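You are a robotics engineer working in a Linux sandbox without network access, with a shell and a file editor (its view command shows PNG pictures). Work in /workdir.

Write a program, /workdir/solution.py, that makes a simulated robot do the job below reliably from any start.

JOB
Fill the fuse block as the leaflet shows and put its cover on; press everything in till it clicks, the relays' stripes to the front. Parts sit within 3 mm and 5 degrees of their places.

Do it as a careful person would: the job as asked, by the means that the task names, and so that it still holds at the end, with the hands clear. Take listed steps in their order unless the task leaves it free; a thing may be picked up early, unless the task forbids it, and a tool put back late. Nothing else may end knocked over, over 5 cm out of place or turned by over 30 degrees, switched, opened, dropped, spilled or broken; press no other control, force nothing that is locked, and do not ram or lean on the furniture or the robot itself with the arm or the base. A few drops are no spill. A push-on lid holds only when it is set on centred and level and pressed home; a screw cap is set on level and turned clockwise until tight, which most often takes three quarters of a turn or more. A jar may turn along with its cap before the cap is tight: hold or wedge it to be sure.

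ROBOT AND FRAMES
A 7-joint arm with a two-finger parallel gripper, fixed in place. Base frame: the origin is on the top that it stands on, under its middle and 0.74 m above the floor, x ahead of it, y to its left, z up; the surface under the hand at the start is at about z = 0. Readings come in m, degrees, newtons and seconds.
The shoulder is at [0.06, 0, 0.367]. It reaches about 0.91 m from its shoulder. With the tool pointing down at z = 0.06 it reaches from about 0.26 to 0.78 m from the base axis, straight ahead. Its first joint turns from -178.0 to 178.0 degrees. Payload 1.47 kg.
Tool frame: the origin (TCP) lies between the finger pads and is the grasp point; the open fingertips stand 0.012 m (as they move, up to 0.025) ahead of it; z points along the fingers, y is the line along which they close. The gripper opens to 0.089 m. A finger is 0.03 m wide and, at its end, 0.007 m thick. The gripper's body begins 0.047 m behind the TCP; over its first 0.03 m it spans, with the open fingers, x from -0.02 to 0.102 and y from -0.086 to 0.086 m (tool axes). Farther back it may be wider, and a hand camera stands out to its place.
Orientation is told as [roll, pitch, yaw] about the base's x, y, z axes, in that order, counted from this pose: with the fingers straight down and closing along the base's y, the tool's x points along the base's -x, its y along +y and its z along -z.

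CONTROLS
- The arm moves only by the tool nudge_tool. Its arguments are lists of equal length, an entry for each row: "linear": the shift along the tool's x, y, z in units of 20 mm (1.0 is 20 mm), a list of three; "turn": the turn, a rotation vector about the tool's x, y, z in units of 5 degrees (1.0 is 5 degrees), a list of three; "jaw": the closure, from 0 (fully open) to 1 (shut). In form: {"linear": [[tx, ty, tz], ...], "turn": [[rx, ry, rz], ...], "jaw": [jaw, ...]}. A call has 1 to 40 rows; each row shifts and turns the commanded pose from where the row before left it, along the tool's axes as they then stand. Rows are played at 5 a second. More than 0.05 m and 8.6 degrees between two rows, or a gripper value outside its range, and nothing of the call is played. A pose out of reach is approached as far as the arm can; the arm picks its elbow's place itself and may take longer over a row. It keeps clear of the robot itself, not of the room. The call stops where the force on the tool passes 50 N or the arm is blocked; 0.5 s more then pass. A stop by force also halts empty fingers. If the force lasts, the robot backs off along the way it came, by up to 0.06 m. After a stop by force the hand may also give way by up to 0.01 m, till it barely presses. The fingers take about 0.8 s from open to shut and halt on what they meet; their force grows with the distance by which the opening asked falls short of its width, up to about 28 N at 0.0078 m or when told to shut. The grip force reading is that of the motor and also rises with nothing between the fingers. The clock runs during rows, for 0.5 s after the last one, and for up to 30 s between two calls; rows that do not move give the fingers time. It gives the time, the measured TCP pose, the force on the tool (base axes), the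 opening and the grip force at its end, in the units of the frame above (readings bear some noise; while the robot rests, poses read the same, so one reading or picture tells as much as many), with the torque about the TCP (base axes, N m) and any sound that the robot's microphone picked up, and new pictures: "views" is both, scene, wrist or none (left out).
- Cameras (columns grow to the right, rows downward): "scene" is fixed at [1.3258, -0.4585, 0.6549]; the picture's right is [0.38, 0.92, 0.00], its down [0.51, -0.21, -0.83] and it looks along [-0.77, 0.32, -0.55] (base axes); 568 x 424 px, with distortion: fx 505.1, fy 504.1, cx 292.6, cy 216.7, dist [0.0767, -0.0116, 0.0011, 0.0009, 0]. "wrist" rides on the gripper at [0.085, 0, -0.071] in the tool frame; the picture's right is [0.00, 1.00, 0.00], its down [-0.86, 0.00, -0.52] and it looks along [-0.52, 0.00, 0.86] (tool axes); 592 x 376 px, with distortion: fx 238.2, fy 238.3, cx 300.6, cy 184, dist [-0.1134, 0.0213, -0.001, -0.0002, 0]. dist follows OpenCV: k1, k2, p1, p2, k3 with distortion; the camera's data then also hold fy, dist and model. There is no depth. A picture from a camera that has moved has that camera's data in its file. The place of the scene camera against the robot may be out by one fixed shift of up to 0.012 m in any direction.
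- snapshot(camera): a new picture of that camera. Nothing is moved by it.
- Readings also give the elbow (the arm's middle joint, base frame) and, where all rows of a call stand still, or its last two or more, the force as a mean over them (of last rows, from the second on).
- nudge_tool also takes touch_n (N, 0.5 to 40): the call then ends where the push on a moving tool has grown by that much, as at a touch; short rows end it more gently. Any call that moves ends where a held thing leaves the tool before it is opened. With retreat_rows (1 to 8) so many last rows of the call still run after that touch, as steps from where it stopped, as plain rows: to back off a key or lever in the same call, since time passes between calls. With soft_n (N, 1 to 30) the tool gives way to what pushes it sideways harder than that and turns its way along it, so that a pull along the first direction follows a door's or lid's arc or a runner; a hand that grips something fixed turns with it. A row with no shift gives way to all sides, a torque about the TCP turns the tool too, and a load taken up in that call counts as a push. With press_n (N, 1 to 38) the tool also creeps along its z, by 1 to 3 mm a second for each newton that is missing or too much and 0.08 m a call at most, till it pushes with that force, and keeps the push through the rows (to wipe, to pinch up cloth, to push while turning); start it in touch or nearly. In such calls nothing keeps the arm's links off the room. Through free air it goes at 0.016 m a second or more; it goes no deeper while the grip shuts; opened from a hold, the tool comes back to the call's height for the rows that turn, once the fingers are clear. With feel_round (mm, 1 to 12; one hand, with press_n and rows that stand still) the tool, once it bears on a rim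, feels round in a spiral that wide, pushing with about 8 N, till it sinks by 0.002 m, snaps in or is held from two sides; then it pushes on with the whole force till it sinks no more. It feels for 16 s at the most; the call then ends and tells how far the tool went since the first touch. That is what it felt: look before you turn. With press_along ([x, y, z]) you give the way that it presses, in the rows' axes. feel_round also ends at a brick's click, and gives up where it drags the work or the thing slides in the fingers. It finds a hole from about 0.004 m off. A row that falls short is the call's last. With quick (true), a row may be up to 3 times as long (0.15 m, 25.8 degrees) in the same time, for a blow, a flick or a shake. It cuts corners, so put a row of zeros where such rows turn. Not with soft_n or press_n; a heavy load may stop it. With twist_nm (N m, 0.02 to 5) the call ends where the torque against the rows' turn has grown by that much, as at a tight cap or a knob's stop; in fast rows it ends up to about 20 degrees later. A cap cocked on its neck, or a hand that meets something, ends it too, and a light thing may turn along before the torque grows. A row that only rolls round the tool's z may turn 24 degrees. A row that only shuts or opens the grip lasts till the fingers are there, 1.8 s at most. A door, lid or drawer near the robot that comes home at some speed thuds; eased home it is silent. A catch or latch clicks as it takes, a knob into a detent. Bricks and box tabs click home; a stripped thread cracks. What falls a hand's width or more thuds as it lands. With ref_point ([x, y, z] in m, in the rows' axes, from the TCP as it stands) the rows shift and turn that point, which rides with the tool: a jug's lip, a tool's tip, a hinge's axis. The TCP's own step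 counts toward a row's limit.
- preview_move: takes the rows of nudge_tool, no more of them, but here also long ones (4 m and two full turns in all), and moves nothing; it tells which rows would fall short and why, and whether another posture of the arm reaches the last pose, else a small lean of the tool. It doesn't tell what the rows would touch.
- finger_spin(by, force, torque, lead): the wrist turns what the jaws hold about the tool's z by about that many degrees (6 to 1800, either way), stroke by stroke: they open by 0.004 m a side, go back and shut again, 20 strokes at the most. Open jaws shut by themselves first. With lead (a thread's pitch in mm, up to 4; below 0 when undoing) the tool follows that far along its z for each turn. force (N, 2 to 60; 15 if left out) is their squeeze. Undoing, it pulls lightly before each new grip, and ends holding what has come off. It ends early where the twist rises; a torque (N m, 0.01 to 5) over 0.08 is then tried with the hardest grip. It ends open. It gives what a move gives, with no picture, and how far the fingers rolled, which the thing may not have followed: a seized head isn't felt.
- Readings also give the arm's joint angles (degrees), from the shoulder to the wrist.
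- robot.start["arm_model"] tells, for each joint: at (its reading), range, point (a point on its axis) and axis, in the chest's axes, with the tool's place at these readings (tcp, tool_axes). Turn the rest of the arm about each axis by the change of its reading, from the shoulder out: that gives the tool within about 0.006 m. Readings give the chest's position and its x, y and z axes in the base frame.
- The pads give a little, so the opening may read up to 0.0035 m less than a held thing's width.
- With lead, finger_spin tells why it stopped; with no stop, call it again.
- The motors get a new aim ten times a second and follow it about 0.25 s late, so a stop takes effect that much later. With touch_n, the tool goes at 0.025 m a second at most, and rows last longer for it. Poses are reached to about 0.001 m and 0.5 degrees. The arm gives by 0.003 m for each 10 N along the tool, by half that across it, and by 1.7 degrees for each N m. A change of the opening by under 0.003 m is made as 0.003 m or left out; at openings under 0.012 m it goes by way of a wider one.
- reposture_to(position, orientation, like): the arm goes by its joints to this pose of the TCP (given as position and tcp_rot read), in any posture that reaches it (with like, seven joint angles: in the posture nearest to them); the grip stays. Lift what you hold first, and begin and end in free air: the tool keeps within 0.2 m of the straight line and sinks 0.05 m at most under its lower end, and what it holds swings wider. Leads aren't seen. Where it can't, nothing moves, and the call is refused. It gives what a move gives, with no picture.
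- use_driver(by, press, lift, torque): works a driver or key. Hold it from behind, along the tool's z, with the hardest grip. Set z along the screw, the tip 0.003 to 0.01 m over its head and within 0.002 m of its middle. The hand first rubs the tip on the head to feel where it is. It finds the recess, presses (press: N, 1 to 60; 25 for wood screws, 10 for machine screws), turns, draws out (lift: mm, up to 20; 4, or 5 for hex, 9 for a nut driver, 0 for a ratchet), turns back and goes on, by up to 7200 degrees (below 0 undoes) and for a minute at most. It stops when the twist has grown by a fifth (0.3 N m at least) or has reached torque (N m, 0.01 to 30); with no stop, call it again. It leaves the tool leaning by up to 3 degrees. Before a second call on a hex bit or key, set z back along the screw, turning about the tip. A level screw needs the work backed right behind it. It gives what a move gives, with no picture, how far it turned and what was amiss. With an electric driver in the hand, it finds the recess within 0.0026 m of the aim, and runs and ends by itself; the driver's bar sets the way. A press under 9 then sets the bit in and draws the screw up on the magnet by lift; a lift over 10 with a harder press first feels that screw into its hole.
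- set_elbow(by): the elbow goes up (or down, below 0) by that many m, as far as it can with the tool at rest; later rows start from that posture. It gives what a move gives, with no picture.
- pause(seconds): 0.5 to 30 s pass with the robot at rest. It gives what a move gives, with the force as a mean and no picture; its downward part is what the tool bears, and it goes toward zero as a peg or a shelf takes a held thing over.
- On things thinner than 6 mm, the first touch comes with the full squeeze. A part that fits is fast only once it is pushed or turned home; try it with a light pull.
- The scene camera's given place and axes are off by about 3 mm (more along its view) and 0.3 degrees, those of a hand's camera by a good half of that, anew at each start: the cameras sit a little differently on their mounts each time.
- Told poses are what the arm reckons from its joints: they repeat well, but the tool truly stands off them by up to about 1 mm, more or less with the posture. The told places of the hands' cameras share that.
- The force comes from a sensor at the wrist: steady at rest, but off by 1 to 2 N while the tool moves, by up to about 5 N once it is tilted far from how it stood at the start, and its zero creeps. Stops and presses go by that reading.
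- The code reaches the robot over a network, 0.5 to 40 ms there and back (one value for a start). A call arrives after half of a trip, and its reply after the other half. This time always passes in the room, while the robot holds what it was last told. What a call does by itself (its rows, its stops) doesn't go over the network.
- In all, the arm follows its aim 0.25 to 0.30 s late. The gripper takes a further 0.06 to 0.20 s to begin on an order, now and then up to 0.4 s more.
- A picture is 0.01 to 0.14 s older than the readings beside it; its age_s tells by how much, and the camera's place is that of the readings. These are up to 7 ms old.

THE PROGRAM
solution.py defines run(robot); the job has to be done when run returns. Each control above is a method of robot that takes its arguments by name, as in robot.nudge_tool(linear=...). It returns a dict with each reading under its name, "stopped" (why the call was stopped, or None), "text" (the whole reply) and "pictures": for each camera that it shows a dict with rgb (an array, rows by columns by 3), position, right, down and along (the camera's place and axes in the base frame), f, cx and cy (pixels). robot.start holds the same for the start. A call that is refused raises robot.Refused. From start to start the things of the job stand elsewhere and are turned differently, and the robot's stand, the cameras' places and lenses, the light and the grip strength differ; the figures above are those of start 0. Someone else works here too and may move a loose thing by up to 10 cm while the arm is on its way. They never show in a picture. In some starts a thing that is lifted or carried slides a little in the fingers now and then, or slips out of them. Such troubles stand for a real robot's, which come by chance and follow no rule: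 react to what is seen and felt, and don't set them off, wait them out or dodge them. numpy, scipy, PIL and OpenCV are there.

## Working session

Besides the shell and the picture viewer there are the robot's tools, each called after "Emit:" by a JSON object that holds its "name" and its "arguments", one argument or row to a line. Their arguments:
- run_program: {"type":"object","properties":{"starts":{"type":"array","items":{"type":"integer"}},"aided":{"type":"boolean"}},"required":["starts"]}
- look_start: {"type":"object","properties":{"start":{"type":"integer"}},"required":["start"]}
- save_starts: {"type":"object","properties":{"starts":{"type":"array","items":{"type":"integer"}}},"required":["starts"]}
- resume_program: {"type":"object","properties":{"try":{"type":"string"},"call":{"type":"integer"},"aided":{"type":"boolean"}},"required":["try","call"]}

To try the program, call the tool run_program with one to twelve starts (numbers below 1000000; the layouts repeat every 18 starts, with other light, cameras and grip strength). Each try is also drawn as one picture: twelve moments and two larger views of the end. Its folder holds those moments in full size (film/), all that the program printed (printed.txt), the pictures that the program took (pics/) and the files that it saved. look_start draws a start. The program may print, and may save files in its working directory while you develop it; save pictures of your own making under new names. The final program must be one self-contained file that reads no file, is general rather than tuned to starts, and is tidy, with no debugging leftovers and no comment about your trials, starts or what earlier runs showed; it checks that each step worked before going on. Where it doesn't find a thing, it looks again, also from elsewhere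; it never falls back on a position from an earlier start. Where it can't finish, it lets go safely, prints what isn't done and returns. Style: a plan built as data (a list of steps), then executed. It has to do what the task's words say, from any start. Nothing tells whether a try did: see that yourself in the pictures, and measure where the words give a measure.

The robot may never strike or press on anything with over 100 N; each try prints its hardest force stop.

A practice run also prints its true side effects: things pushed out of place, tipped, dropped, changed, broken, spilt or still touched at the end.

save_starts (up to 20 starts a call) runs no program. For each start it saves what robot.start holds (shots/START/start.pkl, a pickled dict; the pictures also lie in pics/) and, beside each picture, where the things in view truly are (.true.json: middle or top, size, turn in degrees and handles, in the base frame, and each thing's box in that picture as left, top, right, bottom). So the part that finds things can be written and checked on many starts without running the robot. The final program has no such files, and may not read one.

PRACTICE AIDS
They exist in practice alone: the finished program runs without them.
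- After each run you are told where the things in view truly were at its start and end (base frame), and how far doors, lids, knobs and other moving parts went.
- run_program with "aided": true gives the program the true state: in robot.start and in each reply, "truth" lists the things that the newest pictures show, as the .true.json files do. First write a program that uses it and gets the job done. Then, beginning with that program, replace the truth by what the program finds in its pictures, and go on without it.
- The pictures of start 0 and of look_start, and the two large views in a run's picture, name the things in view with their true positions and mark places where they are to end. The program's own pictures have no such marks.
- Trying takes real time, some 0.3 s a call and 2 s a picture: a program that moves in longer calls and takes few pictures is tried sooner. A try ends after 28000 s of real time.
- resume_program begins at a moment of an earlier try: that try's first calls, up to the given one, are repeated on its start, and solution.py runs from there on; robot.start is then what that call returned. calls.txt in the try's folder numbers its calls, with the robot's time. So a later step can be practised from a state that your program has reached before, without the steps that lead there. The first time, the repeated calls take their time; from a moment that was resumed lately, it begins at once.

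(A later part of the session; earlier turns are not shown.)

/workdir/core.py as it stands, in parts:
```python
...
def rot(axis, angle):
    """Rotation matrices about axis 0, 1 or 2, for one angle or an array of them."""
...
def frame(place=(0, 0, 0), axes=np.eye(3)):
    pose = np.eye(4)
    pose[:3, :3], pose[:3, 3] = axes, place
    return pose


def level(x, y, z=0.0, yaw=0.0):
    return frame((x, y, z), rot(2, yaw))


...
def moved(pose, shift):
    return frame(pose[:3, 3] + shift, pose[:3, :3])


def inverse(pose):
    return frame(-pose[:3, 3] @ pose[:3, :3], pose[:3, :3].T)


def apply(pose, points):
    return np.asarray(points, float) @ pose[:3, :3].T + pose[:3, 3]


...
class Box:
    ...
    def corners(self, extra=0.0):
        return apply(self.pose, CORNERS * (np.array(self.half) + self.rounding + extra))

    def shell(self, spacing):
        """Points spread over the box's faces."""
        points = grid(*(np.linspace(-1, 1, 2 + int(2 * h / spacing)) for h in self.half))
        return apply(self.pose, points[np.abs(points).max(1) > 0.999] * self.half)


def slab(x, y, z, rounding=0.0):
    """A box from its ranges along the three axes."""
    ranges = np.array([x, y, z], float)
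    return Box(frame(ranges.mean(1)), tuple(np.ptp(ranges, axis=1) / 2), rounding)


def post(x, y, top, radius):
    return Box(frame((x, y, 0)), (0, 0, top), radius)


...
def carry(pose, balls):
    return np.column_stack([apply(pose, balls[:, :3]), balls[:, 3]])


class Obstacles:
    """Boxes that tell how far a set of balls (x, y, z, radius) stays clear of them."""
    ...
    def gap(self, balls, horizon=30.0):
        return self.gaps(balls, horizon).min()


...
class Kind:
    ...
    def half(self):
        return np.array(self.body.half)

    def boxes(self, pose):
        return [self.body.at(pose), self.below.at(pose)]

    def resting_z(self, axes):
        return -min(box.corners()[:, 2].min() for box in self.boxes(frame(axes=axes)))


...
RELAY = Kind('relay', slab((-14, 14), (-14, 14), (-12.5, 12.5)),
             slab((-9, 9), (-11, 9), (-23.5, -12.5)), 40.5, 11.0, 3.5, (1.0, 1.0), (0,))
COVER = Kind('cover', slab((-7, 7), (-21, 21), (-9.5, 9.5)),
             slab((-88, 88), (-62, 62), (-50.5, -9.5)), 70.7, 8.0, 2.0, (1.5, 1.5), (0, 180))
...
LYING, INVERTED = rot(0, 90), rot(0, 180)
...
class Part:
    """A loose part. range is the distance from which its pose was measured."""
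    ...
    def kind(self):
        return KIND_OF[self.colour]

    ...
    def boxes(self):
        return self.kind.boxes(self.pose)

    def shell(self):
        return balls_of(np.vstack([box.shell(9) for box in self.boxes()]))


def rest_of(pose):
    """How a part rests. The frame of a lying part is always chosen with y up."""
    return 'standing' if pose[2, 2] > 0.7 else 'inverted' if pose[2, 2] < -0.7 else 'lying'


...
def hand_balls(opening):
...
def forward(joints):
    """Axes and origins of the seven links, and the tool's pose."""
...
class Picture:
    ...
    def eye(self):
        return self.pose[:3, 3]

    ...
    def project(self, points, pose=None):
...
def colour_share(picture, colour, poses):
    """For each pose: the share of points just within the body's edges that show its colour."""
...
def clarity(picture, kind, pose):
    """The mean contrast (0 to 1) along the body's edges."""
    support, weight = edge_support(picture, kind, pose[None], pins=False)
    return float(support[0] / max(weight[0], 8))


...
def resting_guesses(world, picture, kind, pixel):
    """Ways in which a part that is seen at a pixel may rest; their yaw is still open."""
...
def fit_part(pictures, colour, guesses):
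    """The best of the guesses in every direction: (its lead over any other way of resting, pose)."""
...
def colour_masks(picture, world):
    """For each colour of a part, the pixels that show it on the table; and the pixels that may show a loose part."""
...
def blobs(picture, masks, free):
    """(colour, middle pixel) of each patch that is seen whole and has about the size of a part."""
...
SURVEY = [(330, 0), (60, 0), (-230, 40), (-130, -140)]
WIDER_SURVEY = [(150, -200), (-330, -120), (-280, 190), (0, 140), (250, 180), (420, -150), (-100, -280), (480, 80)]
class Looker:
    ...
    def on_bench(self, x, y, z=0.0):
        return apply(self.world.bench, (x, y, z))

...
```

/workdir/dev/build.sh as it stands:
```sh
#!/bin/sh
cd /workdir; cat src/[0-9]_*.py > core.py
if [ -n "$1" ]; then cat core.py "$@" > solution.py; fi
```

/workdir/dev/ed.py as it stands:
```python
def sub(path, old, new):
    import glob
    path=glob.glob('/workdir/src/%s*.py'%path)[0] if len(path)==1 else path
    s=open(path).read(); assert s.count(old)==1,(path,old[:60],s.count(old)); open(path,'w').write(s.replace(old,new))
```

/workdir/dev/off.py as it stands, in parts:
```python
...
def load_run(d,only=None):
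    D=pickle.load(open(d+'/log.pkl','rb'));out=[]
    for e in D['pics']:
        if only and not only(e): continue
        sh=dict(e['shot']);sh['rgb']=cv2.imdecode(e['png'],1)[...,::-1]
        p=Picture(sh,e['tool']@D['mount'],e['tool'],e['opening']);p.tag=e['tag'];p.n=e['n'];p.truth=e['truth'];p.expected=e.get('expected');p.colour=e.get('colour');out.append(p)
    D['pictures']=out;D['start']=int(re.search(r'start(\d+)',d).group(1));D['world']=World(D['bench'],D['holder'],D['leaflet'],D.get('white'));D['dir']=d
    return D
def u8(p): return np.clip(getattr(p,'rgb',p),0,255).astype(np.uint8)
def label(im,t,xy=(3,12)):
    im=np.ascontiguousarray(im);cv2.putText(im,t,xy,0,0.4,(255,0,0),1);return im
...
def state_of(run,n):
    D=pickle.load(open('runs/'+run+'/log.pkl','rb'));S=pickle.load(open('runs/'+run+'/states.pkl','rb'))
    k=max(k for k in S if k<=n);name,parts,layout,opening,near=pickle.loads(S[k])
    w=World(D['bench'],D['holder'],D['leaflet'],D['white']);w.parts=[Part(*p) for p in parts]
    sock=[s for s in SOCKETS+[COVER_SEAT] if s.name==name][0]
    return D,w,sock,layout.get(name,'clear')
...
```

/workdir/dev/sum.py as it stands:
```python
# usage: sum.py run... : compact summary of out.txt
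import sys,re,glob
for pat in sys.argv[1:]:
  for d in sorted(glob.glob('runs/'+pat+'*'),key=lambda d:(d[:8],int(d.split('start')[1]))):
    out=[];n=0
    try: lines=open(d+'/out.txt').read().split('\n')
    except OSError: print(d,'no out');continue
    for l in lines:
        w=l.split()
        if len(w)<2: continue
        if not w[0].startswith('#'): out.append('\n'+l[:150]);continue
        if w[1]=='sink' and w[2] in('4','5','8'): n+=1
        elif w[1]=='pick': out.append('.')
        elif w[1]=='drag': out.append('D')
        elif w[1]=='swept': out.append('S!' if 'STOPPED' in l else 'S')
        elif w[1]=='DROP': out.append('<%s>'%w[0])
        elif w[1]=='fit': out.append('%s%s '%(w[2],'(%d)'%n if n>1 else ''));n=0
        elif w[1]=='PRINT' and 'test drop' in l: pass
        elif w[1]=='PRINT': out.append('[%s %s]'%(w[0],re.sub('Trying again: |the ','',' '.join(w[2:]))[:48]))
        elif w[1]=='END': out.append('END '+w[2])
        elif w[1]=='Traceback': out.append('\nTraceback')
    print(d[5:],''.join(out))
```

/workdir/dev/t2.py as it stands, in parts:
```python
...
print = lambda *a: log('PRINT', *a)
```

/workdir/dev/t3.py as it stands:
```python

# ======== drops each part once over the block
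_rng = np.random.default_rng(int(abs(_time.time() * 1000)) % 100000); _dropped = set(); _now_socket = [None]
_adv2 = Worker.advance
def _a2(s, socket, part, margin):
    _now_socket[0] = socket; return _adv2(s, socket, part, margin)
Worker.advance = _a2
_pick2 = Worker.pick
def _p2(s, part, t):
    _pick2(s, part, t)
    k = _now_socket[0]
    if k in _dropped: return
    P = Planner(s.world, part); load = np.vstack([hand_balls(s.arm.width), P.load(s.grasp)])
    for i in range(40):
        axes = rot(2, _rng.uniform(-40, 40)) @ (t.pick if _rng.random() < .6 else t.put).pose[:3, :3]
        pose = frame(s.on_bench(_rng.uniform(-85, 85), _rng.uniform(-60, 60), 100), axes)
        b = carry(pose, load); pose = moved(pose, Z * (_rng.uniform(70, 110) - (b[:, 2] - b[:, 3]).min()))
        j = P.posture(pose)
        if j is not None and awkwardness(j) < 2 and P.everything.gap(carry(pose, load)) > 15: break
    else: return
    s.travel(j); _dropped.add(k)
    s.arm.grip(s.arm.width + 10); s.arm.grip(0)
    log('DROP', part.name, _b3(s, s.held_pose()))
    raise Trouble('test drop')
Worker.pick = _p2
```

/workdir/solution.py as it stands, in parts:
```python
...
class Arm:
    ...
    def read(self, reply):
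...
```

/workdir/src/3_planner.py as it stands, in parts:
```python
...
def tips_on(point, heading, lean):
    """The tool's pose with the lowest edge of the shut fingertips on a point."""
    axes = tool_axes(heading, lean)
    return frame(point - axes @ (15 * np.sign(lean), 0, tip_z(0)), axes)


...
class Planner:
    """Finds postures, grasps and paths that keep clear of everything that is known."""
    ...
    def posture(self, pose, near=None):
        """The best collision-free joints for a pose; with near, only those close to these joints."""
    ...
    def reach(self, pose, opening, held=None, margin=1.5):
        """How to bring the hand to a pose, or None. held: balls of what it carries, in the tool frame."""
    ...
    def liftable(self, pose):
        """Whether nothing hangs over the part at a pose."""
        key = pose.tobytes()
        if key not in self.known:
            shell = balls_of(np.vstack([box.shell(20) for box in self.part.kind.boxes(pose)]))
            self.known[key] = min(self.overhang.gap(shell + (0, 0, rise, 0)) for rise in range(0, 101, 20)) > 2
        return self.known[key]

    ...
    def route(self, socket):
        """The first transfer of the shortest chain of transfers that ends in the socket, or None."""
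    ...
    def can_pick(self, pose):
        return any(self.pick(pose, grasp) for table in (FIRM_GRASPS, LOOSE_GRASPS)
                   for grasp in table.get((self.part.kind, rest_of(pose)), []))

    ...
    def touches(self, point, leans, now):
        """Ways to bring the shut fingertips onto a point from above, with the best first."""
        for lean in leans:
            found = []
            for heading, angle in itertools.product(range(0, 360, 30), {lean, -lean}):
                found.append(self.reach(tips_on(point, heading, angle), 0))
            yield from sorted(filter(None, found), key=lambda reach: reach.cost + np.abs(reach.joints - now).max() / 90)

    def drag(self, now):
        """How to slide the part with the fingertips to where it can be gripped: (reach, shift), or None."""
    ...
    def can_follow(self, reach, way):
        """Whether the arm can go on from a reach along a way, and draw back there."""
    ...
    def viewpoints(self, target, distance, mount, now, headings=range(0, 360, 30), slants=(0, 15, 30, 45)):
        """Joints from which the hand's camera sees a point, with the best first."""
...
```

View /workdir/v/a.png

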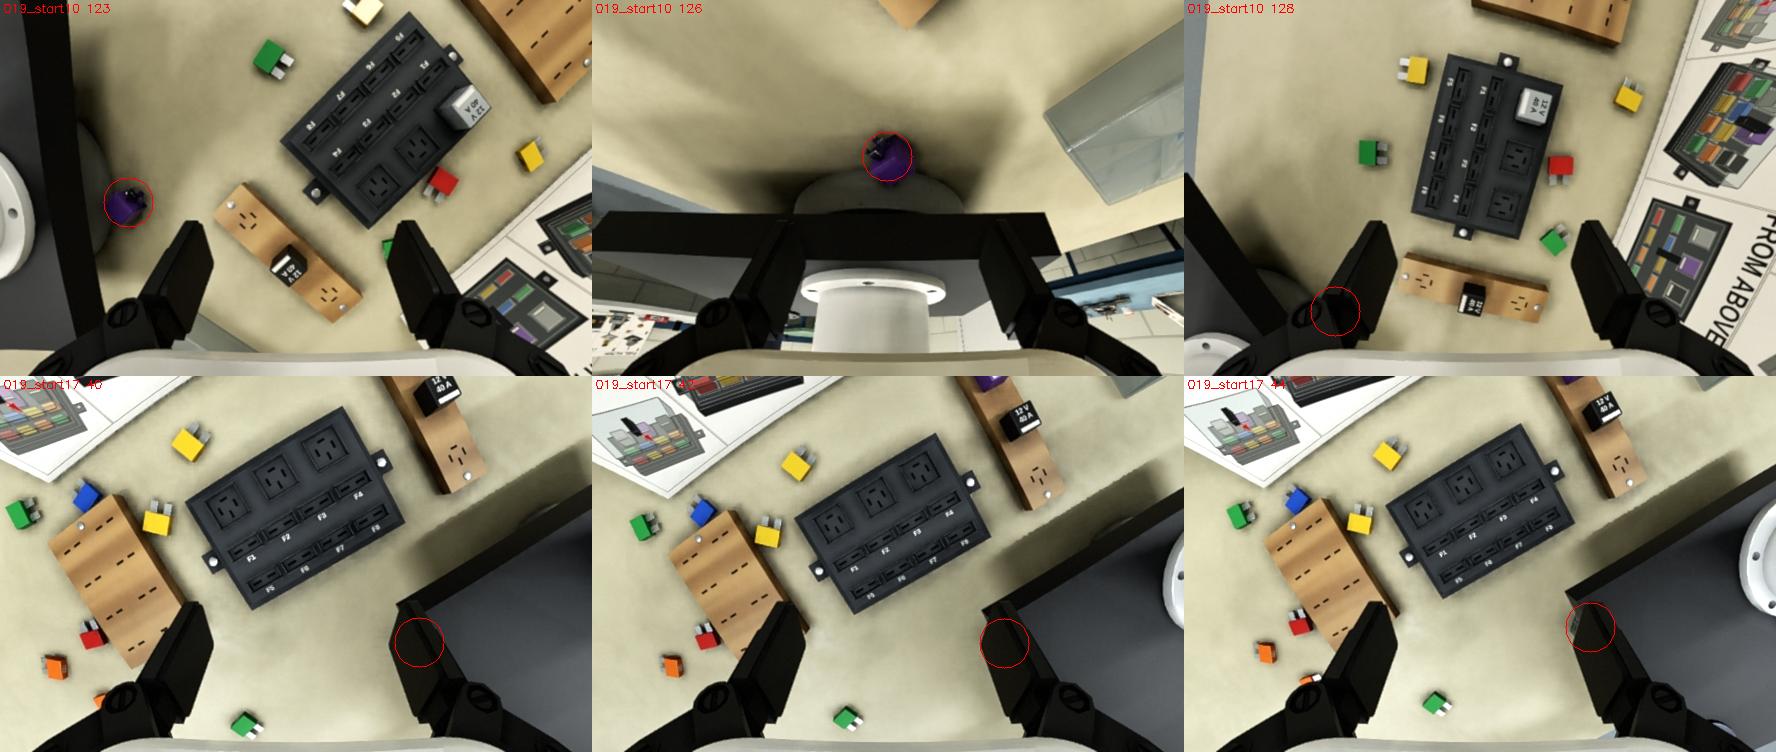

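```bash
cd /workdir; sed -n '/#119/,/#170/p' runs/019_start10/out.txt | cut -c1-160 | head -20; cat > dev/q7.py <<'E'
from off import *
D=load_run('runs/019_start10',lambda e:e['n'] in (123,126,130,132,140))
_,w,sock,col=state_of('019_start10',119)
w.parts=[p for p in w.parts if p.colour!='purple']
for q in D['pictures']:
    m,free=colour_masks(q,w);b=[(c,px) for c,px in blobs(q,m,free) if c=='purple']
    print(q.n,q.eye,m['purple'].sum(),b)
    for c,px in b:
        lead,pose=fit_part([q],c,resting_guesses(w,q,RELAY,px));print('   ',rest_of(pose),pose[:3,3],lead,clarity(q,RELAY,pose),colour_share(q,c,pose[None]))
part=Part('purple',level(140,-13,12.5,20)@frame(axes=INVERTED));w.parts.append(part)
P=Planner(w,part);t=time.time();print(P.liftable(part.pose),P.route(sock));d=P.drag(np.zeros(7));print(d and (d[0].pose,d[1]),time.time()-t)
E
python dev/q7.py
```

```text
#119 DROP purple relay [ 75.8 -52.8 112.1]
#119 PRINT Trying again: test drop.
#126 find_stray None
#128 find_stray None
#165 PRINT Trying again: no loose purple relay was found.
#171 find_stray None
#173 find_stray None
#210 PRINT Trying again: no loose purple relay was found.
#216 find_stray None
#218 find_stray None
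#255 PRINT Trying again: no loose purple relay was found.
#261 find_stray None
#263 find_stray None
#300 PRINT Stopped: no loose purple relay was found. Not done: fit the relay in R2, fit the relay in R3, fit the fuse in F1, fit the fuse in F2, fit the fuse in
#303 END 480.4
123 [335.7  43.6 260. ] 203 []
126 [285.1 -17.1 152.4] 398 []
130 [334.4  43.6 299.9] 154 []
132 [321.  -88.5 259.4] 188 []
140 [176.  106.  299.8] 70 []
False None
None 0.4798088073730469
```

```bash
cd /workdir/dev && cat > e22.py <<'E'
from ed import sub
sub('1','''def post(x, y, top, radius):
    return Box(frame((x, y, 0)), (0, 0, top), radius)''','''def post(x, y, z, radius):
    return slab((x, x), (y, y), z, radius)''')
sub('2','''STAND = [slab((-135, 137), (-128, 215), (74, 100), 10), post(0, 0, 10, 90),
         post(60, 0, 300, 66), post(-105, 175, 1200, 28)]''','''STAND = [slab((-135, 137), (-128, 215), (74, 100), 10), post(0, 0, (-10, 10), 90),
         post(60, 0, (130, 300), 66), post(-105, 175, (0, 1200), 28)]''')
sub('3',"self.touches(point, (0, 20, 35, 50), now)","self.touches(point, (0, 20, 35, 50, 65), now)")
sub('7',"""(-100, -280), (480, 80)]
""","""(-100, -280), (480, 80)]
UNDER_STAND = [(120, -100, 0), (120, 50, 0), (120, 190, 0), (0, 190, 0), (0, -110, 0)]
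""")
sub('7',"""        for target in [None, near] + [self.on_bench(x, y) for x, y in SURVEY + WIDER_SURVEY + SURVEY[::-1]]:
""","""        everywhere = [self.on_bench(x, y) for x, y in SURVEY + WIDER_SURVEY]
        for target in [None, near, *everywhere, *np.array(UNDER_STAND), *everywhere[3::-1]]:
""")
E
python e22.py; cd ..; dev/build.sh; python dev/q7.py; cat >> dev/q7.py <<'E'
D,w,sock,col=state_of('019_start17',36)
w.parts=[p for p in w.parts if p.colour!='grey']
for tg in UNDER_STAND:
    j=next(Planner(w).viewpoints(np.array(tg,float),300,D['mount'],np.zeros(7)),None);print(tg,j is not None and (forward(j)[1]@D['mount'])[:3,3])
for ax in (LYING,np.eye(3),INVERTED):
  for yaw in (0,50):
    part=Part('grey',level(53,201,RELAY.resting_z(ax),yaw)@frame(axes=ax));w.parts.append(part)
    P=Planner(w,part);t=time.time();d=P.drag(np.zeros(7));print(d and (d[0].pose[:3,2],d[1]),time.time()-t);w.parts.pop()
E
python dev/q7.py | tail -11
```

```text
123 [335.7  43.6 260. ] 839 [('purple', array([122.4, 206.9]))]
    lying [135.9 -16.4  14. ] 5.387092630319749 0.681708160382715 [0.7]
126 [285.1 -17.1 152.4] 1351 []
130 [334.4  43.6 299.9] 599 [('purple', array([143. , 198.5]))]
    lying [135.1 -17.1  14. ] 4.94755857597012 0.6947878554187962 [0.7]
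132 [321.  -88.5 259.4] 708 [('purple', array([168.8, 140.7]))]
    lying [136.1 -17.4  14. ] 6.427612226029485 0.6960849534103051 [0.7]
140 [176.  106.  299.8] 70 []
False None
None 0.16676998138427734
(120, -100, 0) [ 226.1 -283.7  212.1]
(120, 50, 0) [303.7 156.1 212.1]
(120, 190, 0) [270.  190.  259.8]
(0, 190, 0) [106.1 373.7 212.1]
(0, -110, 0) [-106.1 -293.7  212.1]
None 0.033124446868896484
None 0.03347659111022949
None 0.05742192268371582
None 0.058045148849487305
None 0.05678558349609375
None 0.05859637260437012
```

```bash
cd /workdir; cat > dev/q8.py <<'E'
from off import *
def test(w,pose):
    part=Part('purple',pose);w.parts.append(part);P=Planner(w,part);shell=part.shell()
    walls=Obstacles(w.boxes(without=part));print('gap',walls.gap(shell))
    for L in (30,70,110):
        print(L,[h for h in range(0,360,30) if walls.gap(shell+(*(rot(2,h)@(L,0,0)),0))>5 and P.can_pick(moved(pose,rot(2,h)@(L,0,0)))])
    for lean in (35,50,65,75):
        out=[]
        for h in range(0,360,30):
            for a in (lean,-lean):
                T=tips_on(pose[:3,3]+Z*14,h,a);b=carry(T,hand_balls(0))
                g=P.things.gap(b);low=(b[:,2]-b[:,3]).min()
                if g>1.5 and low>0: out.append((h,a,round(g),P.posture(T) is not None,P.reach(T,0) is not None))
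        print(lean,out)
    t=time.time();d=P.drag(np.zeros(7));print(d and (d[0].pose[:3,2],d[1]),time.time()-t);w.parts.pop()
_,w,sock,col=state_of('019_start10',119);w.parts=[p for p in w.parts if p.colour!='purple']
test(w,level(136,-16,14,20)@frame(axes=LYING))
_,w,sock,col=state_of('019_start17',36);w.parts=[p for p in w.parts if p.colour!='grey']
test(w,level(53,201,14,20)@frame(axes=LYING))
E
python dev/q8.py
```

```text
gap 28.913329734876754
30 []
70 [0, 30, 60, 300, 330]
110 [30, 60, 300, 330]
35 []
50 []
65 []
75 []
None 0.05514860153198242
gap 30.0
30 []
70 [60, 90, 120]
110 [30, 60, 90, 120, 150]
35 []
50 []
65 []
75 []
None 0.030866622924804688
```

```bash
cd /workdir/dev && cat > e23.py <<'E'
from ed import sub
sub('3','''            point = part.place + Z * max((box.corners() @ part.pose[2, :3].round()).max() for box in part.kind.boxes(frame()))
            if part.kind is COVER:
                point = part.place - Z * part.kind.half[2] + 45 * way / np.linalg.norm(way)
            for reach in self.touches(point, (0, 20, 35, 50, 65), now):
                if self.can_follow(reach, way):
                    return reach, way
''','''            for ahead in (45,) if part.kind is COVER else (0, 10):
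                point = part.place + Z * top + ahead * way / np.linalg.norm(way)
                for reach in self.touches(point, (0, 20, 35, 50, 65), now):
                    if self.can_follow(reach, way):
                        return reach, way
''')
sub('3','''        least = min(walls.gap(shell) - 1, 6)
        ways = []
''','''        least, ways = min(walls.gap(shell) - 1, 6), []
        boxes = part.kind.boxes(frame())[part.kind is COVER:]
        top = max((box.corners() @ part.pose[2, :3].round()).max() for box in boxes)
''')
E
python e23.py; cd ..; dev/build.sh; python dev/q8.py | grep -v '\['; python dev/q8.py | grep array; dev/build.sh dev/hook.py dev/t2.py dev/t3.py
```

```text
gap 28.913329734876754
None 0.053833961486816406
gap 30.0
None 0.029806137084960938
```

```bash
cd /workdir/dev && cat > e24.py <<'E'
from ed import sub
sub('3','''            for ahead in (45,) if part.kind is COVER else (0, 10):
                point = part.place + Z * top + ahead * way / np.linalg.norm(way)
                for reach in self.touches(point, (0, 20, 35, 50, 65), now):
                    if self.can_follow(reach, way):
                        return reach, way
''','''            point = part.place + Z * top + way / np.linalg.norm(way) * 45 * (part.kind is COVER)
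            for reach in self.touches(point, (0, 20, 35, 50, 65), now):
                if self.can_follow(reach, way):
                    return reach, way
''')
E
python e24.py; cd ..; dev/build.sh dev/hook.py dev/t2.py dev/t3.py; python -c "import ast;ast.parse(open('solution.py').read())"
```

```text
(no output)
```

Emit:
{"name": "run_program", "arguments": {
  "starts": [4,7,9,15,13,0],
  "aided": true
}}

```text
start 4: the program ran to its end; ended at 1873 s after 1073 calls; force stops 1, the hardest at 50 N; side effects: none; picture: runs/020_start4/film.png
truly, at the start (base frame, m): blade fuse middle [0.392, -0.425, 0.004], turned 19.0 degrees; blade fuse middle [0.23, -0.591, 0.004], turned -46.0 degrees; blade fuse middle [0.256, -0.314, 0.004], turned 10.0 degrees; blade fuse middle [0.13, -0.492, 0.004], turned -69.0 degrees; blade fuse middle [0.041, -0.407, 0.004], turned 121.0 degrees; blade fuse middle [-0.086, -0.296, 0.004], turned 65.0 degrees; blade fuse middle [0.008, -0.238, 0.004], turned -87.0 degrees; blade fuse middle [0.257, -0.136, 0.004], turned 127.0 degrees; plug-in relay middle [0.225, -0.693, 0.014], turned -77.0 degrees; plug-in relay middle [0.436, -0.518, 0.025], turned -45.0 degrees; plug-in relay middle [0.393, -0.562, 0.025], turned -45.0 degrees; fuse cover middle [0.466, -0.686, 0.03], turned -117.0 degrees; leaflet middle [0.494, -0.273, 0.133], turned -45.0 degrees
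truly, at the end (base frame, m): blade fuse middle [0.097, -0.404, 0.004], turned 77.0 degrees; blade fuse middle [0.23, -0.45, 0.033], turned -45.0 degrees; blade fuse middle [0.372, -0.311, 0.004], turned -46.0 degrees; blade fuse middle [0.286, -0.506, 0.032], turned -45.0 degrees; blade fuse middle [0.176, -0.447, 0.032], turned -45.0 degrees; blade fuse middle [0.258, -0.478, 0.033], turned 135.0 degrees; blade fuse middle [0.008, -0.238, 0.004], turned -87.0 degrees; blade fuse middle [0.201, -0.422, 0.033], turned 135.0 degrees; plug-in relay middle [0.235, -0.396, 0.035], turned -45.0 degrees; plug-in relay middle [0.273, -0.434, 0.035], turned -45.0 degrees; plug-in relay middle [0.311, -0.472, 0.035], turned -45.0 degrees; fuse cover middle [0.466, -0.686, 0.03], turned -117.0 degrees

start 7: the program ran to its end; ended at 1892 s after 1111 calls; force stops 1, the hardest at 50 N; side effects: none; picture: runs/020_start7/film.png
truly, at the start (base frame, m): blade fuse middle [0.499, 0.017, 0.004], turned -114.0 degrees; blade fuse middle [0.325, -0.127, 0.004], turned 89.0 degrees; blade fuse middle [0.336, -0.34, 0.004], turned 71.0 degrees; blade fuse middle [0.461, -0.221, 0.004], turned -179.0 degrees; blade fuse middle [0.239, -0.296, 0.004], turned -27.0 degrees; blade fuse middle [0.536, -0.243, 0.004], turned -77.0 degrees; blade fuse middle [0.36, -0.244, 0.004], turned 85.0 degrees; blade fuse middle [0.155, -0.141, 0.004], turned -16.0 degrees; plug-in relay middle [0.625, -0.132, 0.025], turned 0.0 degrees; plug-in relay middle [0.625, -0.008, 0.025], turned 0.0 degrees; plug-in relay middle [0.625, -0.07, 0.025], turned 0.0 degrees; fuse cover middle [0.788, -0.232, 0.03], turned 103.0 degrees
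truly, at the end (base frame, m): blade fuse middle [0.51, -0.142, 0.033], turned -180.0 degrees; blade fuse middle [0.43, -0.106, 0.033], turned -180.0 degrees; blade fuse middle [0.431, -0.142, 0.033], turned 180.0 degrees; blade fuse middle [0.47, -0.142, 0.032], turned 180.0 degrees; blade fuse middle [0.39, -0.142, 0.033], turned -180.0 degrees; blade fuse middle [0.47, -0.106, 0.033], turned 180.0 degrees; blade fuse middle [0.51, -0.106, 0.032], turned 180.0 degrees; blade fuse middle [0.39, -0.106, 0.032], turned 180.0 degrees; plug-in relay middle [0.396, -0.064, 0.035], turned 0.0 degrees; plug-in relay middle [0.45, -0.064, 0.035], turned 0.0 degrees; plug-in relay middle [0.504, -0.064, 0.035], turned 0.0 degrees; fuse cover middle [0.465, -0.213, 0.06], turned 102.0 degrees

start 9: the program ran to its end; ended at 1168 s after 697 calls; force stops 1, the hardest at 50 N; side effects: none; picture: runs/020_start9/film.png
truly, at the start (base frame, m): blade fuse middle [0.555, 0.19, 0.004], turned -30.0 degrees; blade fuse middle [0.314, 0.057, 0.004], turned 152.0 degrees; blade fuse middle [0.176, -0.151, 0.004], turned 33.0 degrees; blade fuse middle [0.326, -0.111, 0.004], turned 11.0 degrees; blade fuse middle [0.367, 0.178, 0.004], turned -22.0 degrees; blade fuse middle [0.382, -0.09, 0.004], turned 56.0 degrees; blade fuse middle [0.273, 0.195, 0.004], turned -59.0 degrees; blade fuse middle [0.473, -0.08, 0.004], turned 76.0 degrees; plug-in relay middle [0.551, -0.088, 0.014], turned 174.0 degrees; plug-in relay middle [0.625, 0.142, 0.025], turned 0.0 degrees; plug-in relay middle [0.625, 0.08, 0.025], turned 0.0 degrees; fuse cover middle [0.82, 0.139, 0.03], turned 32.0 degrees; leaflet middle [0.486, 0.345, 0.133], turned 0.0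 degrees
truly, at the end (base frame, m): blade fuse middle [0.39, 0.044, 0.032], turned 180.0 degrees; blade fuse middle [0.43, 0.032, 0.036], turned 0.0 degrees; blade fuse middle [0.176, -0.151, 0.004], turned 33.0 degrees; blade fuse middle [0.326, -0.111, 0.004], turned 11.0 degrees; blade fuse middle [0.367, 0.178, 0.004], turned -22.0 degrees; blade fuse middle [0.382, -0.09, 0.004], turned 56.0 degrees; blade fuse middle [0.273, 0.195, 0.004], turned -59.0 degrees; blade fuse middle [0.491, 0.147, 0.004], turned -173.0 degrees; plug-in relay middle [0.396, 0.086, 0.035], turned 0.0 degrees; plug-in relay middle [0.45, 0.086, 0.035], turned 0.0 degrees; plug-in relay middle [0.504, 0.086, 0.035], turned 0.0 degrees; fuse cover middle [0.82, 0.139, 0.03], turned 32.0 degrees; leaflet middle [0.486, 0.345, 0.133], turned 0.0 degrees

start 15: the program ran to its end; ended at 2854 s after 1602 calls; force stops 1, the hardest at 50 N; side effects: none; picture: runs/020_start15/film.png
truly, at the start (base frame, m): blade fuse middle [0.328, -0.266, 0.004], turned -35.0 degrees; blade fuse middle [0.25, -0.253, 0.004], turned -136.0 degrees; blade fuse middle [-0.071, -0.265, 0.004], turned -108.0 degrees; blade fuse middle [0.056, -0.375, 0.004], turned 104.0 degrees; blade fuse middle [0.269, -0.202, 0.004], turned 145.0 degrees; blade fuse middle [0.153, -0.324, 0.005], turned -76.0 degrees; blade fuse middle [0.219, -0.104, 0.004], turned -51.0 degrees; blade fuse middle [0.05, -0.464, 0.004], turned -71.0 degrees; plug-in relay middle [0.205, -0.54, 0.014], turned 146.0 degrees; plug-in relay middle [0.436, -0.447, 0.025], turned -45.0 degrees; plug-in relay middle [0.393, -0.491, 0.025], turned -45.0 degrees; fuse cover middle [0.489, -0.651, 0.03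], turned -69.0 degrees; leaflet middle [0.515, -0.25, 0.133], turned -47.0 degrees
truly, at the end (base frame, m): blade fuse middle [0.261, -0.461, 0.033], turned -45.0 degrees; blade fuse middle [0.229, -0.379, 0.032], turned 135.0 degrees; blade fuse middle [0.204, -0.405, 0.032], turned -45.0 degrees; blade fuse middle [0.286, -0.436, 0.033], turned 135.0 degrees; blade fuse middle [0.176, -0.376, 0.032], turned -45.0 degrees; blade fuse middle [0.258, -0.407, 0.032], turned -45.0 degrees; blade fuse middle [0.232, -0.433, 0.032], turned 135.0 degrees; blade fuse middle [0.201, -0.351, 0.032], turned 135.0 degrees; plug-in relay middle [0.235, -0.325, 0.035], turned -46.0 degrees; plug-in relay middle [0.273, -0.363, 0.035], turned -45.0 degrees; plug-in relay middle [0.311, -0.401, 0.035], turned -45.0 degrees; fuse cover middle [0.319, -0.391, 0.06], turned 0.0 degrees

start 13: the program ran to its end; ended at 2497 s after 1484 calls; force stops 1, the hardest at 50 N; side effects: none; picture: runs/020_start13/film.png
truly, at the start (base frame, m): blade fuse middle [0.499, -0.221, 0.004], turned -140.0 degrees; blade fuse middle [0.458, -0.312, 0.004], turned 102.0 degrees; blade fuse middle [0.533, 0.032, 0.004], turned 148.0 degrees; blade fuse middle [0.382, -0.293, 0.004], turned -179.0 degrees; blade fuse middle [0.222, -0.07, 0.004], turned -10.0 degrees; blade fuse middle [0.576, -0.263, 0.004], turned -141.0 degrees; blade fuse middle [0.657, 0.046, 0.004], turned -170.0 degrees; blade fuse middle [0.355, 0.138, 0.004], turned 145.0 degrees; plug-in relay middle [0.664, -0.213, 0.014], turned -31.0 degrees; plug-in relay middle [0.792, 0.037, 0.014], turned 96.0 degrees; plug-in relay middle [0.725, -0.07, 0.025], turned 0.0 degrees;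 fuse cover middle [0.904, -0.079, 0.03], turned -178.0 degrees; leaflet middle [0.658, 0.2, 0.133], turned -1.0 degrees
truly, at the end (base frame, m): blade fuse middle [0.49, -0.106, 0.033], turned 0.0 degrees; blade fuse middle [0.53, -0.106, 0.033], turned 0.0 degrees; blade fuse middle [0.53, -0.142, 0.033], turned 0.0 degrees; blade fuse middle [0.57, -0.142, 0.033], turned -180.0 degrees; blade fuse middle [0.489, -0.142, 0.034], turned -180.0 degrees; blade fuse middle [0.57, -0.106, 0.032], turned -180.0 degrees; blade fuse middle [0.61, -0.106, 0.033], turned 0.0 degrees; blade fuse middle [0.61, -0.142, 0.033], turned -180.0 degrees; plug-in relay middle [0.496, -0.064, 0.035], turned 0.0 degrees; plug-in relay middle [0.55, -0.064, 0.035], turned 0.0 degrees; plug-in relay middle [0.604, -0.064, 0.035], turned 0.0 degrees; fuse cover middle [0.535, -0.162, 0.053], turned 167.0 degrees

start 0: the program ran to its end; ended at 1870 s after 1129 calls; force stops 0; side effects: none; picture: runs/020_start0/film.png
truly, at the start (base frame, m): blade fuse middle [0.264, -0.256, 0.004], turned 10.0 degrees; blade fuse middle [0.383, -0.093, 0.008], turned -26.0 degrees; blade fuse middle [0.158, 0.03, 0.004], turned -9.0 degrees; blade fuse middle [0.476, -0.016, 0.004], turned -106.0 degrees; blade fuse middle [0.541, 0.043, 0.004], turned -14.0 degrees; blade fuse middle [0.436, -0.243, 0.004], turned 43.0 degrees; blade fuse middle [0.57, -0.228, 0.004], turned 41.0 degrees; blade fuse middle [0.428, 0.037, 0.004], turned -49.0 degrees; plug-in relay middle [0.753, -0.11, 0.014], turned 122.0 degrees; plug-in relay middle [0.675, -0.008, 0.025], turned 0.0 degrees; plug-in relay middle [0.675, -0.07, 0.025], turned 0.0 degrees; fuse cover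 middle [0.875, -0.013, 0.03], turned 83.0 degrees
truly, at the end (base frame, m): blade fuse middle [0.264, -0.256, 0.004], turned 10.0 degrees; blade fuse middle [0.48, -0.106, 0.033], turned 0.0 degrees; blade fuse middle [0.48, -0.142, 0.033], turned -180.0 degrees; blade fuse middle [0.561, -0.106, 0.032], turned 180.0 degrees; blade fuse middle [0.44, -0.142, 0.033], turned 180.0 degrees; blade fuse middle [0.52, -0.106, 0.033], turned 180.0 degrees; blade fuse middle [0.628, 0.074, 0.017], turned 7.0 degrees; blade fuse middle [0.44, -0.106, 0.033], turned 180.0 degrees; plug-in relay middle [0.446, -0.063, 0.036], turned 0.0 degrees; plug-in relay middle [0.501, -0.064, 0.036], turned 0.0 degrees; plug-in relay middle [0.554, -0.064, 0.035], turned 0.0 degrees; fuse cover middle [0.875, -0.013, 0.03], turned 83.0 degrees; leaflet middle [0.485, 0.196, 0.133], turned 4.0 degrees
```

```bash
cd /workdir; python dev/sum.py 020 | cut -c1-1500; grep -h "" runs/020_start*/printed.txt | head
```

```text
020_start0 .<#32>...R1 .<#114>..R2 .<#185>...R3 .<#275>S!S!..F1(2) .<#377>SD..F2 .<#471>.[#502 yellow fuse is no longer where it was.].F3 .<#558>[#576 orange fuse was not gripped.]..F4 .<#648>[#662 hand met something on its way down.]..F5(4) D.<#778>S![#827 no loose yellow fuse was found.]S!S!S..F6 [#970 no loose orange fuse was found.][#1026 no loose orange fuse was found.][#1076 no loose orange fuse was found.][#1126 Stopped: no loose orange fuse was found. Not don]END 1870.0
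020_start4 .<#35>...R1 .<#133>SS!S...R2 .<#252>S!S!S!S!S!SS!S!S!S[#403 no loose black relay was found.]S!S!S!S!S!SSSS..R3 .<#574>S..F1 .<#654>..F2 .<#725>.F3 .<#786>..F4 .<#865>..F5 [#959 no loose yellow fuse was found.][#996 no loose yellow fuse was found.][#1033 no loose yellow fuse was found.][#1070 Stopped: no loose yellow fuse was found. Not don]END 1872.5
020_start7 .<#32>S..R1 .<#111>...R2 .<#194>....R3 .<#301>SDD.F1 D.<#410>..F2 .<#481>..F3 .<#555>.F4 .<#614>..F5 .<#688>..F6 .<#758>S!S!S..F7 .<#865>SD.F8 .<#939>[#982 no loose clear cover was found.][#1024 no loose clear cover was found.][#1066 no loose clear cover was found.][#1108 Stopped: no loose clear cover was found. Not don]END 1891.5
020_start9 .<#34>.R1 .<#85>....R2(2) .<#201>SSS...R3 .<#328>..F1 .<#401>S[#426 hand met something on its way down.][#497 hand met something on its way down.][#532 blue fuse is no longer where it was.][#566 blue fuse is no longer where it was.][#585 blue fuse was not gripped.][#605 hand met something on its way down.]..[#693 Stopped: blue fuse does not click home. Not done]END 1168.4
020_start13 .<#35>....R1 .<#143>...R2 .<#241>..R3 .<#313>S!S!S!S..F1 .<#432>..F2 .<#511>..F3 .<#585>..F4 .<#658>..F5 .<#729>S..F6(2) .<#826>S..F7 .<#909>S!S!S!S!S!S!SS!SS![#1057 no loose green fuse was found.]S!S[#1089 hand met something on its way down.]S!S!S!SS!S!S!S[#1201 green fuse is no longer where it was.][#1217 green fuse is no longer where it was.]...F8 D.<#1320>[#1361 no loose clear cover was found.][#1401 no loose clear cover was found.][#1441 no loose clear cover was found.][#1481 Stopped: no loose clear cover was found. Not don]END 2496.7
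020_start15 .<#37>...R1 .<#125>...R2 .<#217>[#227 hand met something on its way down.]S!SSSSSSS!S!S[#385 no loose black relay was found.]SSSSSSSSSS![#543 no loose black relay was found.]S...R3 .<#638>S.F1(2) .<#710>SS[#809 no loose blue fuse was found.]S..F2 .<#892>S!S!SD..F3 .<#1010>S[#1036 orange fuse is no longer where it was.]..F4(2) .<#1115>SD..F5 .<#1208>..F6 .<#1282>..F7 .<#1356>..F8(2) .<#1434>[#1476 no loose clear cover was found.][#1517 no loose clear cover was found.][#1558 no loose clear cover was found.][#1599 Stopped: no loose clear cover was found. Not don]END 2853.6
```

```bash
cd /workdir; sed -n '/^#401 DROP/,$p' runs/020_start9/out.txt | grep -v "find_stray None" | cut -c1-200
```

```text
#401 DROP blue fuse [ 43.   -3.5 109. ]
#401 PRINT Trying again: test drop.
#407 find_stray blue [29.8 -5.1 45. ] [60.7 18.1 45. ]
#407 stroke [-10.2   4.4  34. ] z[ 0.  0. -1.] y[-1.  0.  0.] way [106.2  -0.    0. ]
#412   swept  [98.2  4.3 58.3] F [0.  0.  0.1]
#422 inspect True blue lying [124.3  41.4   7.2] LEAN err [ 10.    6.4 -12.2]
#426 PRINT Trying again: the hand met something on its way down.
#438 inspect False blue lying [125.8  46.5  16.7] LEAN err [10.9  3.3  1.9]
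#452 inspect False blue lying [125.   52.9   4.5] err [ 12.2  12.3 -12.5]
#454 inspect False blue lying [114.   32.4   4.5] err [ -9.5 -10.6 -12.5]
#489 inspect False blue lying [130.1  42.9  13.6] LEAN err [15.7 -0.4 -2.8]
#493 inspect True blue lying [130.8  43.4   2.4] LEAN err [ 16.    0.5 -11.9]
#497 PRINT Trying again: the hand met something on its way down.
#505 inspect False blue lying [115.   33.7   4.5] err [ -9.5  -9.3 -12.5]
#513 inspect False blue lying [128.3  43.4   4.5] err [ 13.9   8.1 -12.5]
#519 inspect False blue lying [131.2  43.4   9.3] LEAN err [15.8  0.1 -7.4]
#521 inspect False blue lying [109.8  34.    4.5] err [-14.3   0.1 -12.5]
#527 inspect True blue lying [127.7  43.7  10.5] LEAN err [12.9  8.8 -7.4]
#531   there False clar 0.40 share 0.16
#532 PRINT Trying again: the blue fuse is no longer where it was.
#540 inspect False blue lying [131.6  44.1   4.5] err [ 16.5   9.7 -12.5]
#542 inspect False blue lying [116.1  32.4   4.5] err [ -8.4 -10.5 -12.5]
#550 inspect False blue lying [132.   41.8   3.9] LEAN err [15.8 -1.  -9.9]
#552 inspect False blue lying [115.   29.5   4.5] err [ -9.5 -13.5 -12.5]
#560 inspect True blue lying [114.4  32.1  12.5] LEAN err [ -9.8 -10.7  -6.5]
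#565   there False clar 0.47 share 0.34
#566 PRINT Trying again: the blue fuse is no longer where it was.
#578 inspect True blue lying [130.   43.8  13.3] LEAN err [14.1  0.4 -2. ]
#582   there True clar 0.27 share 0.53
#585 PRINT Trying again: the blue fuse was not gripped.
#597 inspect False blue lying [132.5  37.7   3.3] LEAN err [ 15.9  -5.  -10. ]
#601 inspect True blue lying [131.5  39.8   5.1] LEAN err [15.4 -2.9 -8.9]
#605 PRINT Trying again: the hand met something on its way down.
#617 inspect True blue lying [117.8  23.5  14. ] LEAN err [ -8.3 -10.3  -5.2]
#621   there True clar 0.32 share 0.39
#623 pick w29/29.1 lean -14 final False goal lying d [0.  0.2 0.6]
#628   down True z 18.6 F [0.3 0.2 0.4]
#637 inspect True blue lying [  70.3 -174.8    4.5] err [  1.5   0.  -12.5]
#642   there True clar 0.47 share 0.38
#644 pick w29/29.1 lean -55 final True goal standing d [ 0.   0.6 -0.1]
#650 sink 4 [-0.2  0.7  4.5]
#653 stands_in True
#659   press 45.7/1 46.1/1
#664 stands_in True
#670   press 46.7/1 46.2/1
#675 stands_in True
#681   press 46.2/1 46.4/1
#686 stands_in True
#692   press 46.5/1 46.6/1
#693 PRINT Stopped: the blue fuse does not click home. Not done: fit the fuse in F2, fit the fuse in F3, fit the fuse in F4, fit the fuse in F5, fit the fuse in F6, fit the fuse in F7, fit the fuse in
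#697 END 1168.4
```

```bash
cd /workdir; cat dev/h1.py; python dev/h1.py 020_start9:422,493,637,642,653 
```

```text
# usage: h1.py run:n,n,n run:n ...  crops of pictures with the expected pose
from off import *
ims=[]
for a in sys.argv[1:]:
    r,ns=a.split(':');ns=list(map(int,ns.split(',')));D=load_run('runs/'+r,lambda e:e['n'] in ns)
    for p in D['pictures']:
        im=cv2.resize(u8(255*(p.rgb/255)**0.75),None,fx=2,fy=2,interpolation=cv2.INTER_CUBIC)
        if p.expected is not None:
            kind=KIND_OF[p.colour];c=p.project(p.expected[:3,3]);h=110 if kind is not COVER else 230
            b=draw(im.copy(),p,kind.boxes(p.expected),(255,0,255),2)
            cs,_=cv2.findContours(cv2.resize(np.uint8(p.hand),None,fx=2,fy=2),cv2.RETR_LIST,cv2.CHAIN_APPROX_SIMPLE);cv2.drawContours(b,cs,-1,(0,255,255),1)
            cut=lambda b:cv2.resize(cv2.getRectSubPix(b,(2*h,2*h),tuple(c*2)),(200,200),interpolation=cv2.INTER_AREA)
            ims.append(label(np.hstack([cut(im),cut(b)]),'%s #%d %s'%(r,p.n,p.tag)))
        else: ims.append(label(cv2.resize(u8(p),(400,254),interpolation=cv2.INTER_AREA),'%s #%d %s'%(r,p.n,p.tag)))
vis.save('v/a.png',vis.tile(ims,3))
```

View /workdir/v/a.png

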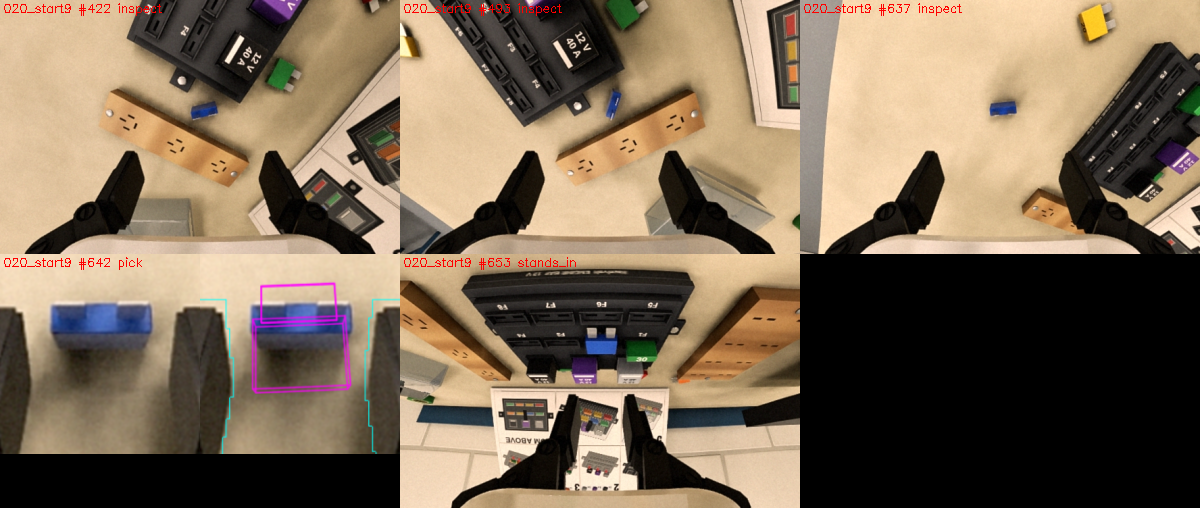

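```bash
cd /workdir; cat > dev/q6.py <<'E'
# usage: q6.py run x,y,z after   : the closest pictures of a point
from off import *
rows=[]
for a in sys.argv[1:]:
    r,p,n0,n1=a.split(':');p=np.array(eval(p),float)
    D=load_run('runs/'+r,lambda e:int(n0)<e['n']<int(n1));B=inverse(D['bench']);print(r,apply(B,p),'leaflet frame',apply(inverse(D['leaflet']),p))
    c=[]
    for q in D['pictures']:
        uv=q.project(p)
        if 20<uv[0]<572 and 20<uv[1]<356 and apply(inverse(q.pose),p)[2]>0 and not q.hand[int(uv[1]),int(uv[0])]: c.append((np.linalg.norm(q.eye-p),q,uv))
    c.sort(key=lambda e:e[0]);print([(e[1].n,round(e[0])) for e in c[:8]])
    ims=[label(cv2.resize(cv2.getRectSubPix(u8(q),(100,100),tuple(uv)),(250,250),interpolation=cv2.INTER_CUBIC),r+' %d'%q.n) for _,q,uv in c[:5]]
    rows.append(np.hstack((ims+[np.zeros((250,250,3),np.uint8)]*5)[:5]))
cv2.imwrite('v/a.png',np.vstack(rows)[...,::-1])
E
python dev/q6.py 020_start4:372,-311,4:700:960 020_start0:628,74,17:800:970; grep -n "DROP yellow\|DROP orange" runs/020_start[04]/out.txt; sed -n '/^#778 DROP/,/^#970/p' runs/020_start0/out.txt | grep -v "None\|sink\|press" | cut -c1-140
```

```text
020_start4 [-16.8 193.    4.1] leaflet frame [-57.4 -14.2   4. ]
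[(720, 178), (794, 220), (715, 225), (790, 269), (873, 288), (943, 301), (792, 345), (751, 361)]
020_start0 [128.3 174.3  17. ] leaflet frame [134.1 -31.3  17. ]
[(924, 178), (946, 179), (920, 179), (928, 179), (950, 179), (922, 179), (948, 180), (866, 224)]
runs/020_start0/out.txt:125:#471 DROP yellow fuse [58.7 41.2 90.6]
runs/020_start0/out.txt:150:#558 DROP orange fuse [-34.5  46.9  90.1]
runs/020_start0/out.txt:207:#778 DROP yellow fuse [-35.   -8.1  92.1]
runs/020_start4/out.txt:180:#725 DROP yellow fuse [ 40.5  50.3 105.3]
runs/020_start4/out.txt:196:#786 DROP orange fuse [  3.3  72.4 116.1]
#778 DROP yellow fuse [-35.   -8.1  92.1]
#778 PRINT Trying again: test drop.
#784 find_stray yellow [-35.6  -2.2  45. ] [-5.3 23.9 45. ]
#784 stroke [34.7  9.4 44. ] z[ 0.  0. -1.] y[-0. -1.  0.] way [-130.7    0.     0. ]
#788   swept STOPPED [ 0.4  7.5 73.1] F [ 0.3 -0.2  0.9]
#827 PRINT Trying again: no loose yellow fuse was found.
#832 find_stray yellow [-40.2  -1.2  45. ] [-9.6 26.8 45. ]
#832 stroke [-80.2   0.4  49. ] z[-0.  -0.5 -0.9] y[-1.  0.  0.] way [176.2   0.    0. ]
#836   swept STOPPED [-43.   10.5  71.7] F [-1.6 -1.2  2.8]
#843 find_stray yellow [-35.4  -2.3  45. ] [-7.2 23.8 45. ]
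#843 stroke [-34.7 -42.3  59. ] z[-0.5  0.  -0.9] y[-0. -1.  0.] way [  0.  112.8   0. ]
#848   swept STOPPED [-23.2  48.1  81.5] F [-3.1  1.1  4.2]
#855 find_stray yellow [-32.5  27.6  45. ] [-12.5  50.8  45. ]
#855 stroke [-32.5 -12.4  59. ] z[-0.5  0.  -0.9] y[-0. -1.  0.] way [ 0.  82.9  0. ]
#860   swept  [-20.   71.8  79.8] F [ 0.3 -0.1  0.1]
#866 inspect True yellow lying [  3.8 123.5   4.5] err [ 0.3 -0.3  0.5]
#871   there True clar 0.67 share 0.89
#873 pick w29/29.2 lean -0 final False goal lying d [ 0. -0. -0.]
#877   down True z 4.8 F [ 0.2 -0.1  0.2]
#883 inspect True yellow lying [ -59.9 -179.7    4.5] err [-0.3  0.4  0.5]
#888   there True clar 0.77 share 0.95
#890 pick w29/29.2 lean -55 final True goal standing d [ 0.   0.4 -0.1]
#891 REFUSED reposture_to it found no way there; nothing moved
#901 stands_in True
#917 fit F6 DONE t=1579
#924 inspect False orange lying [127.5 178.5   4.5] err [ -0.5  -2.2 -12.5]
#928 inspect False orange lying [130.7 178.3   4.5] err [  2.   10.3 -12.5]
#950 inspect False orange lying [127.  179.3   4.5] err [ -0.3  -1.3 -12.5]
#970 PRINT Trying again: no loose orange fuse was found.
```

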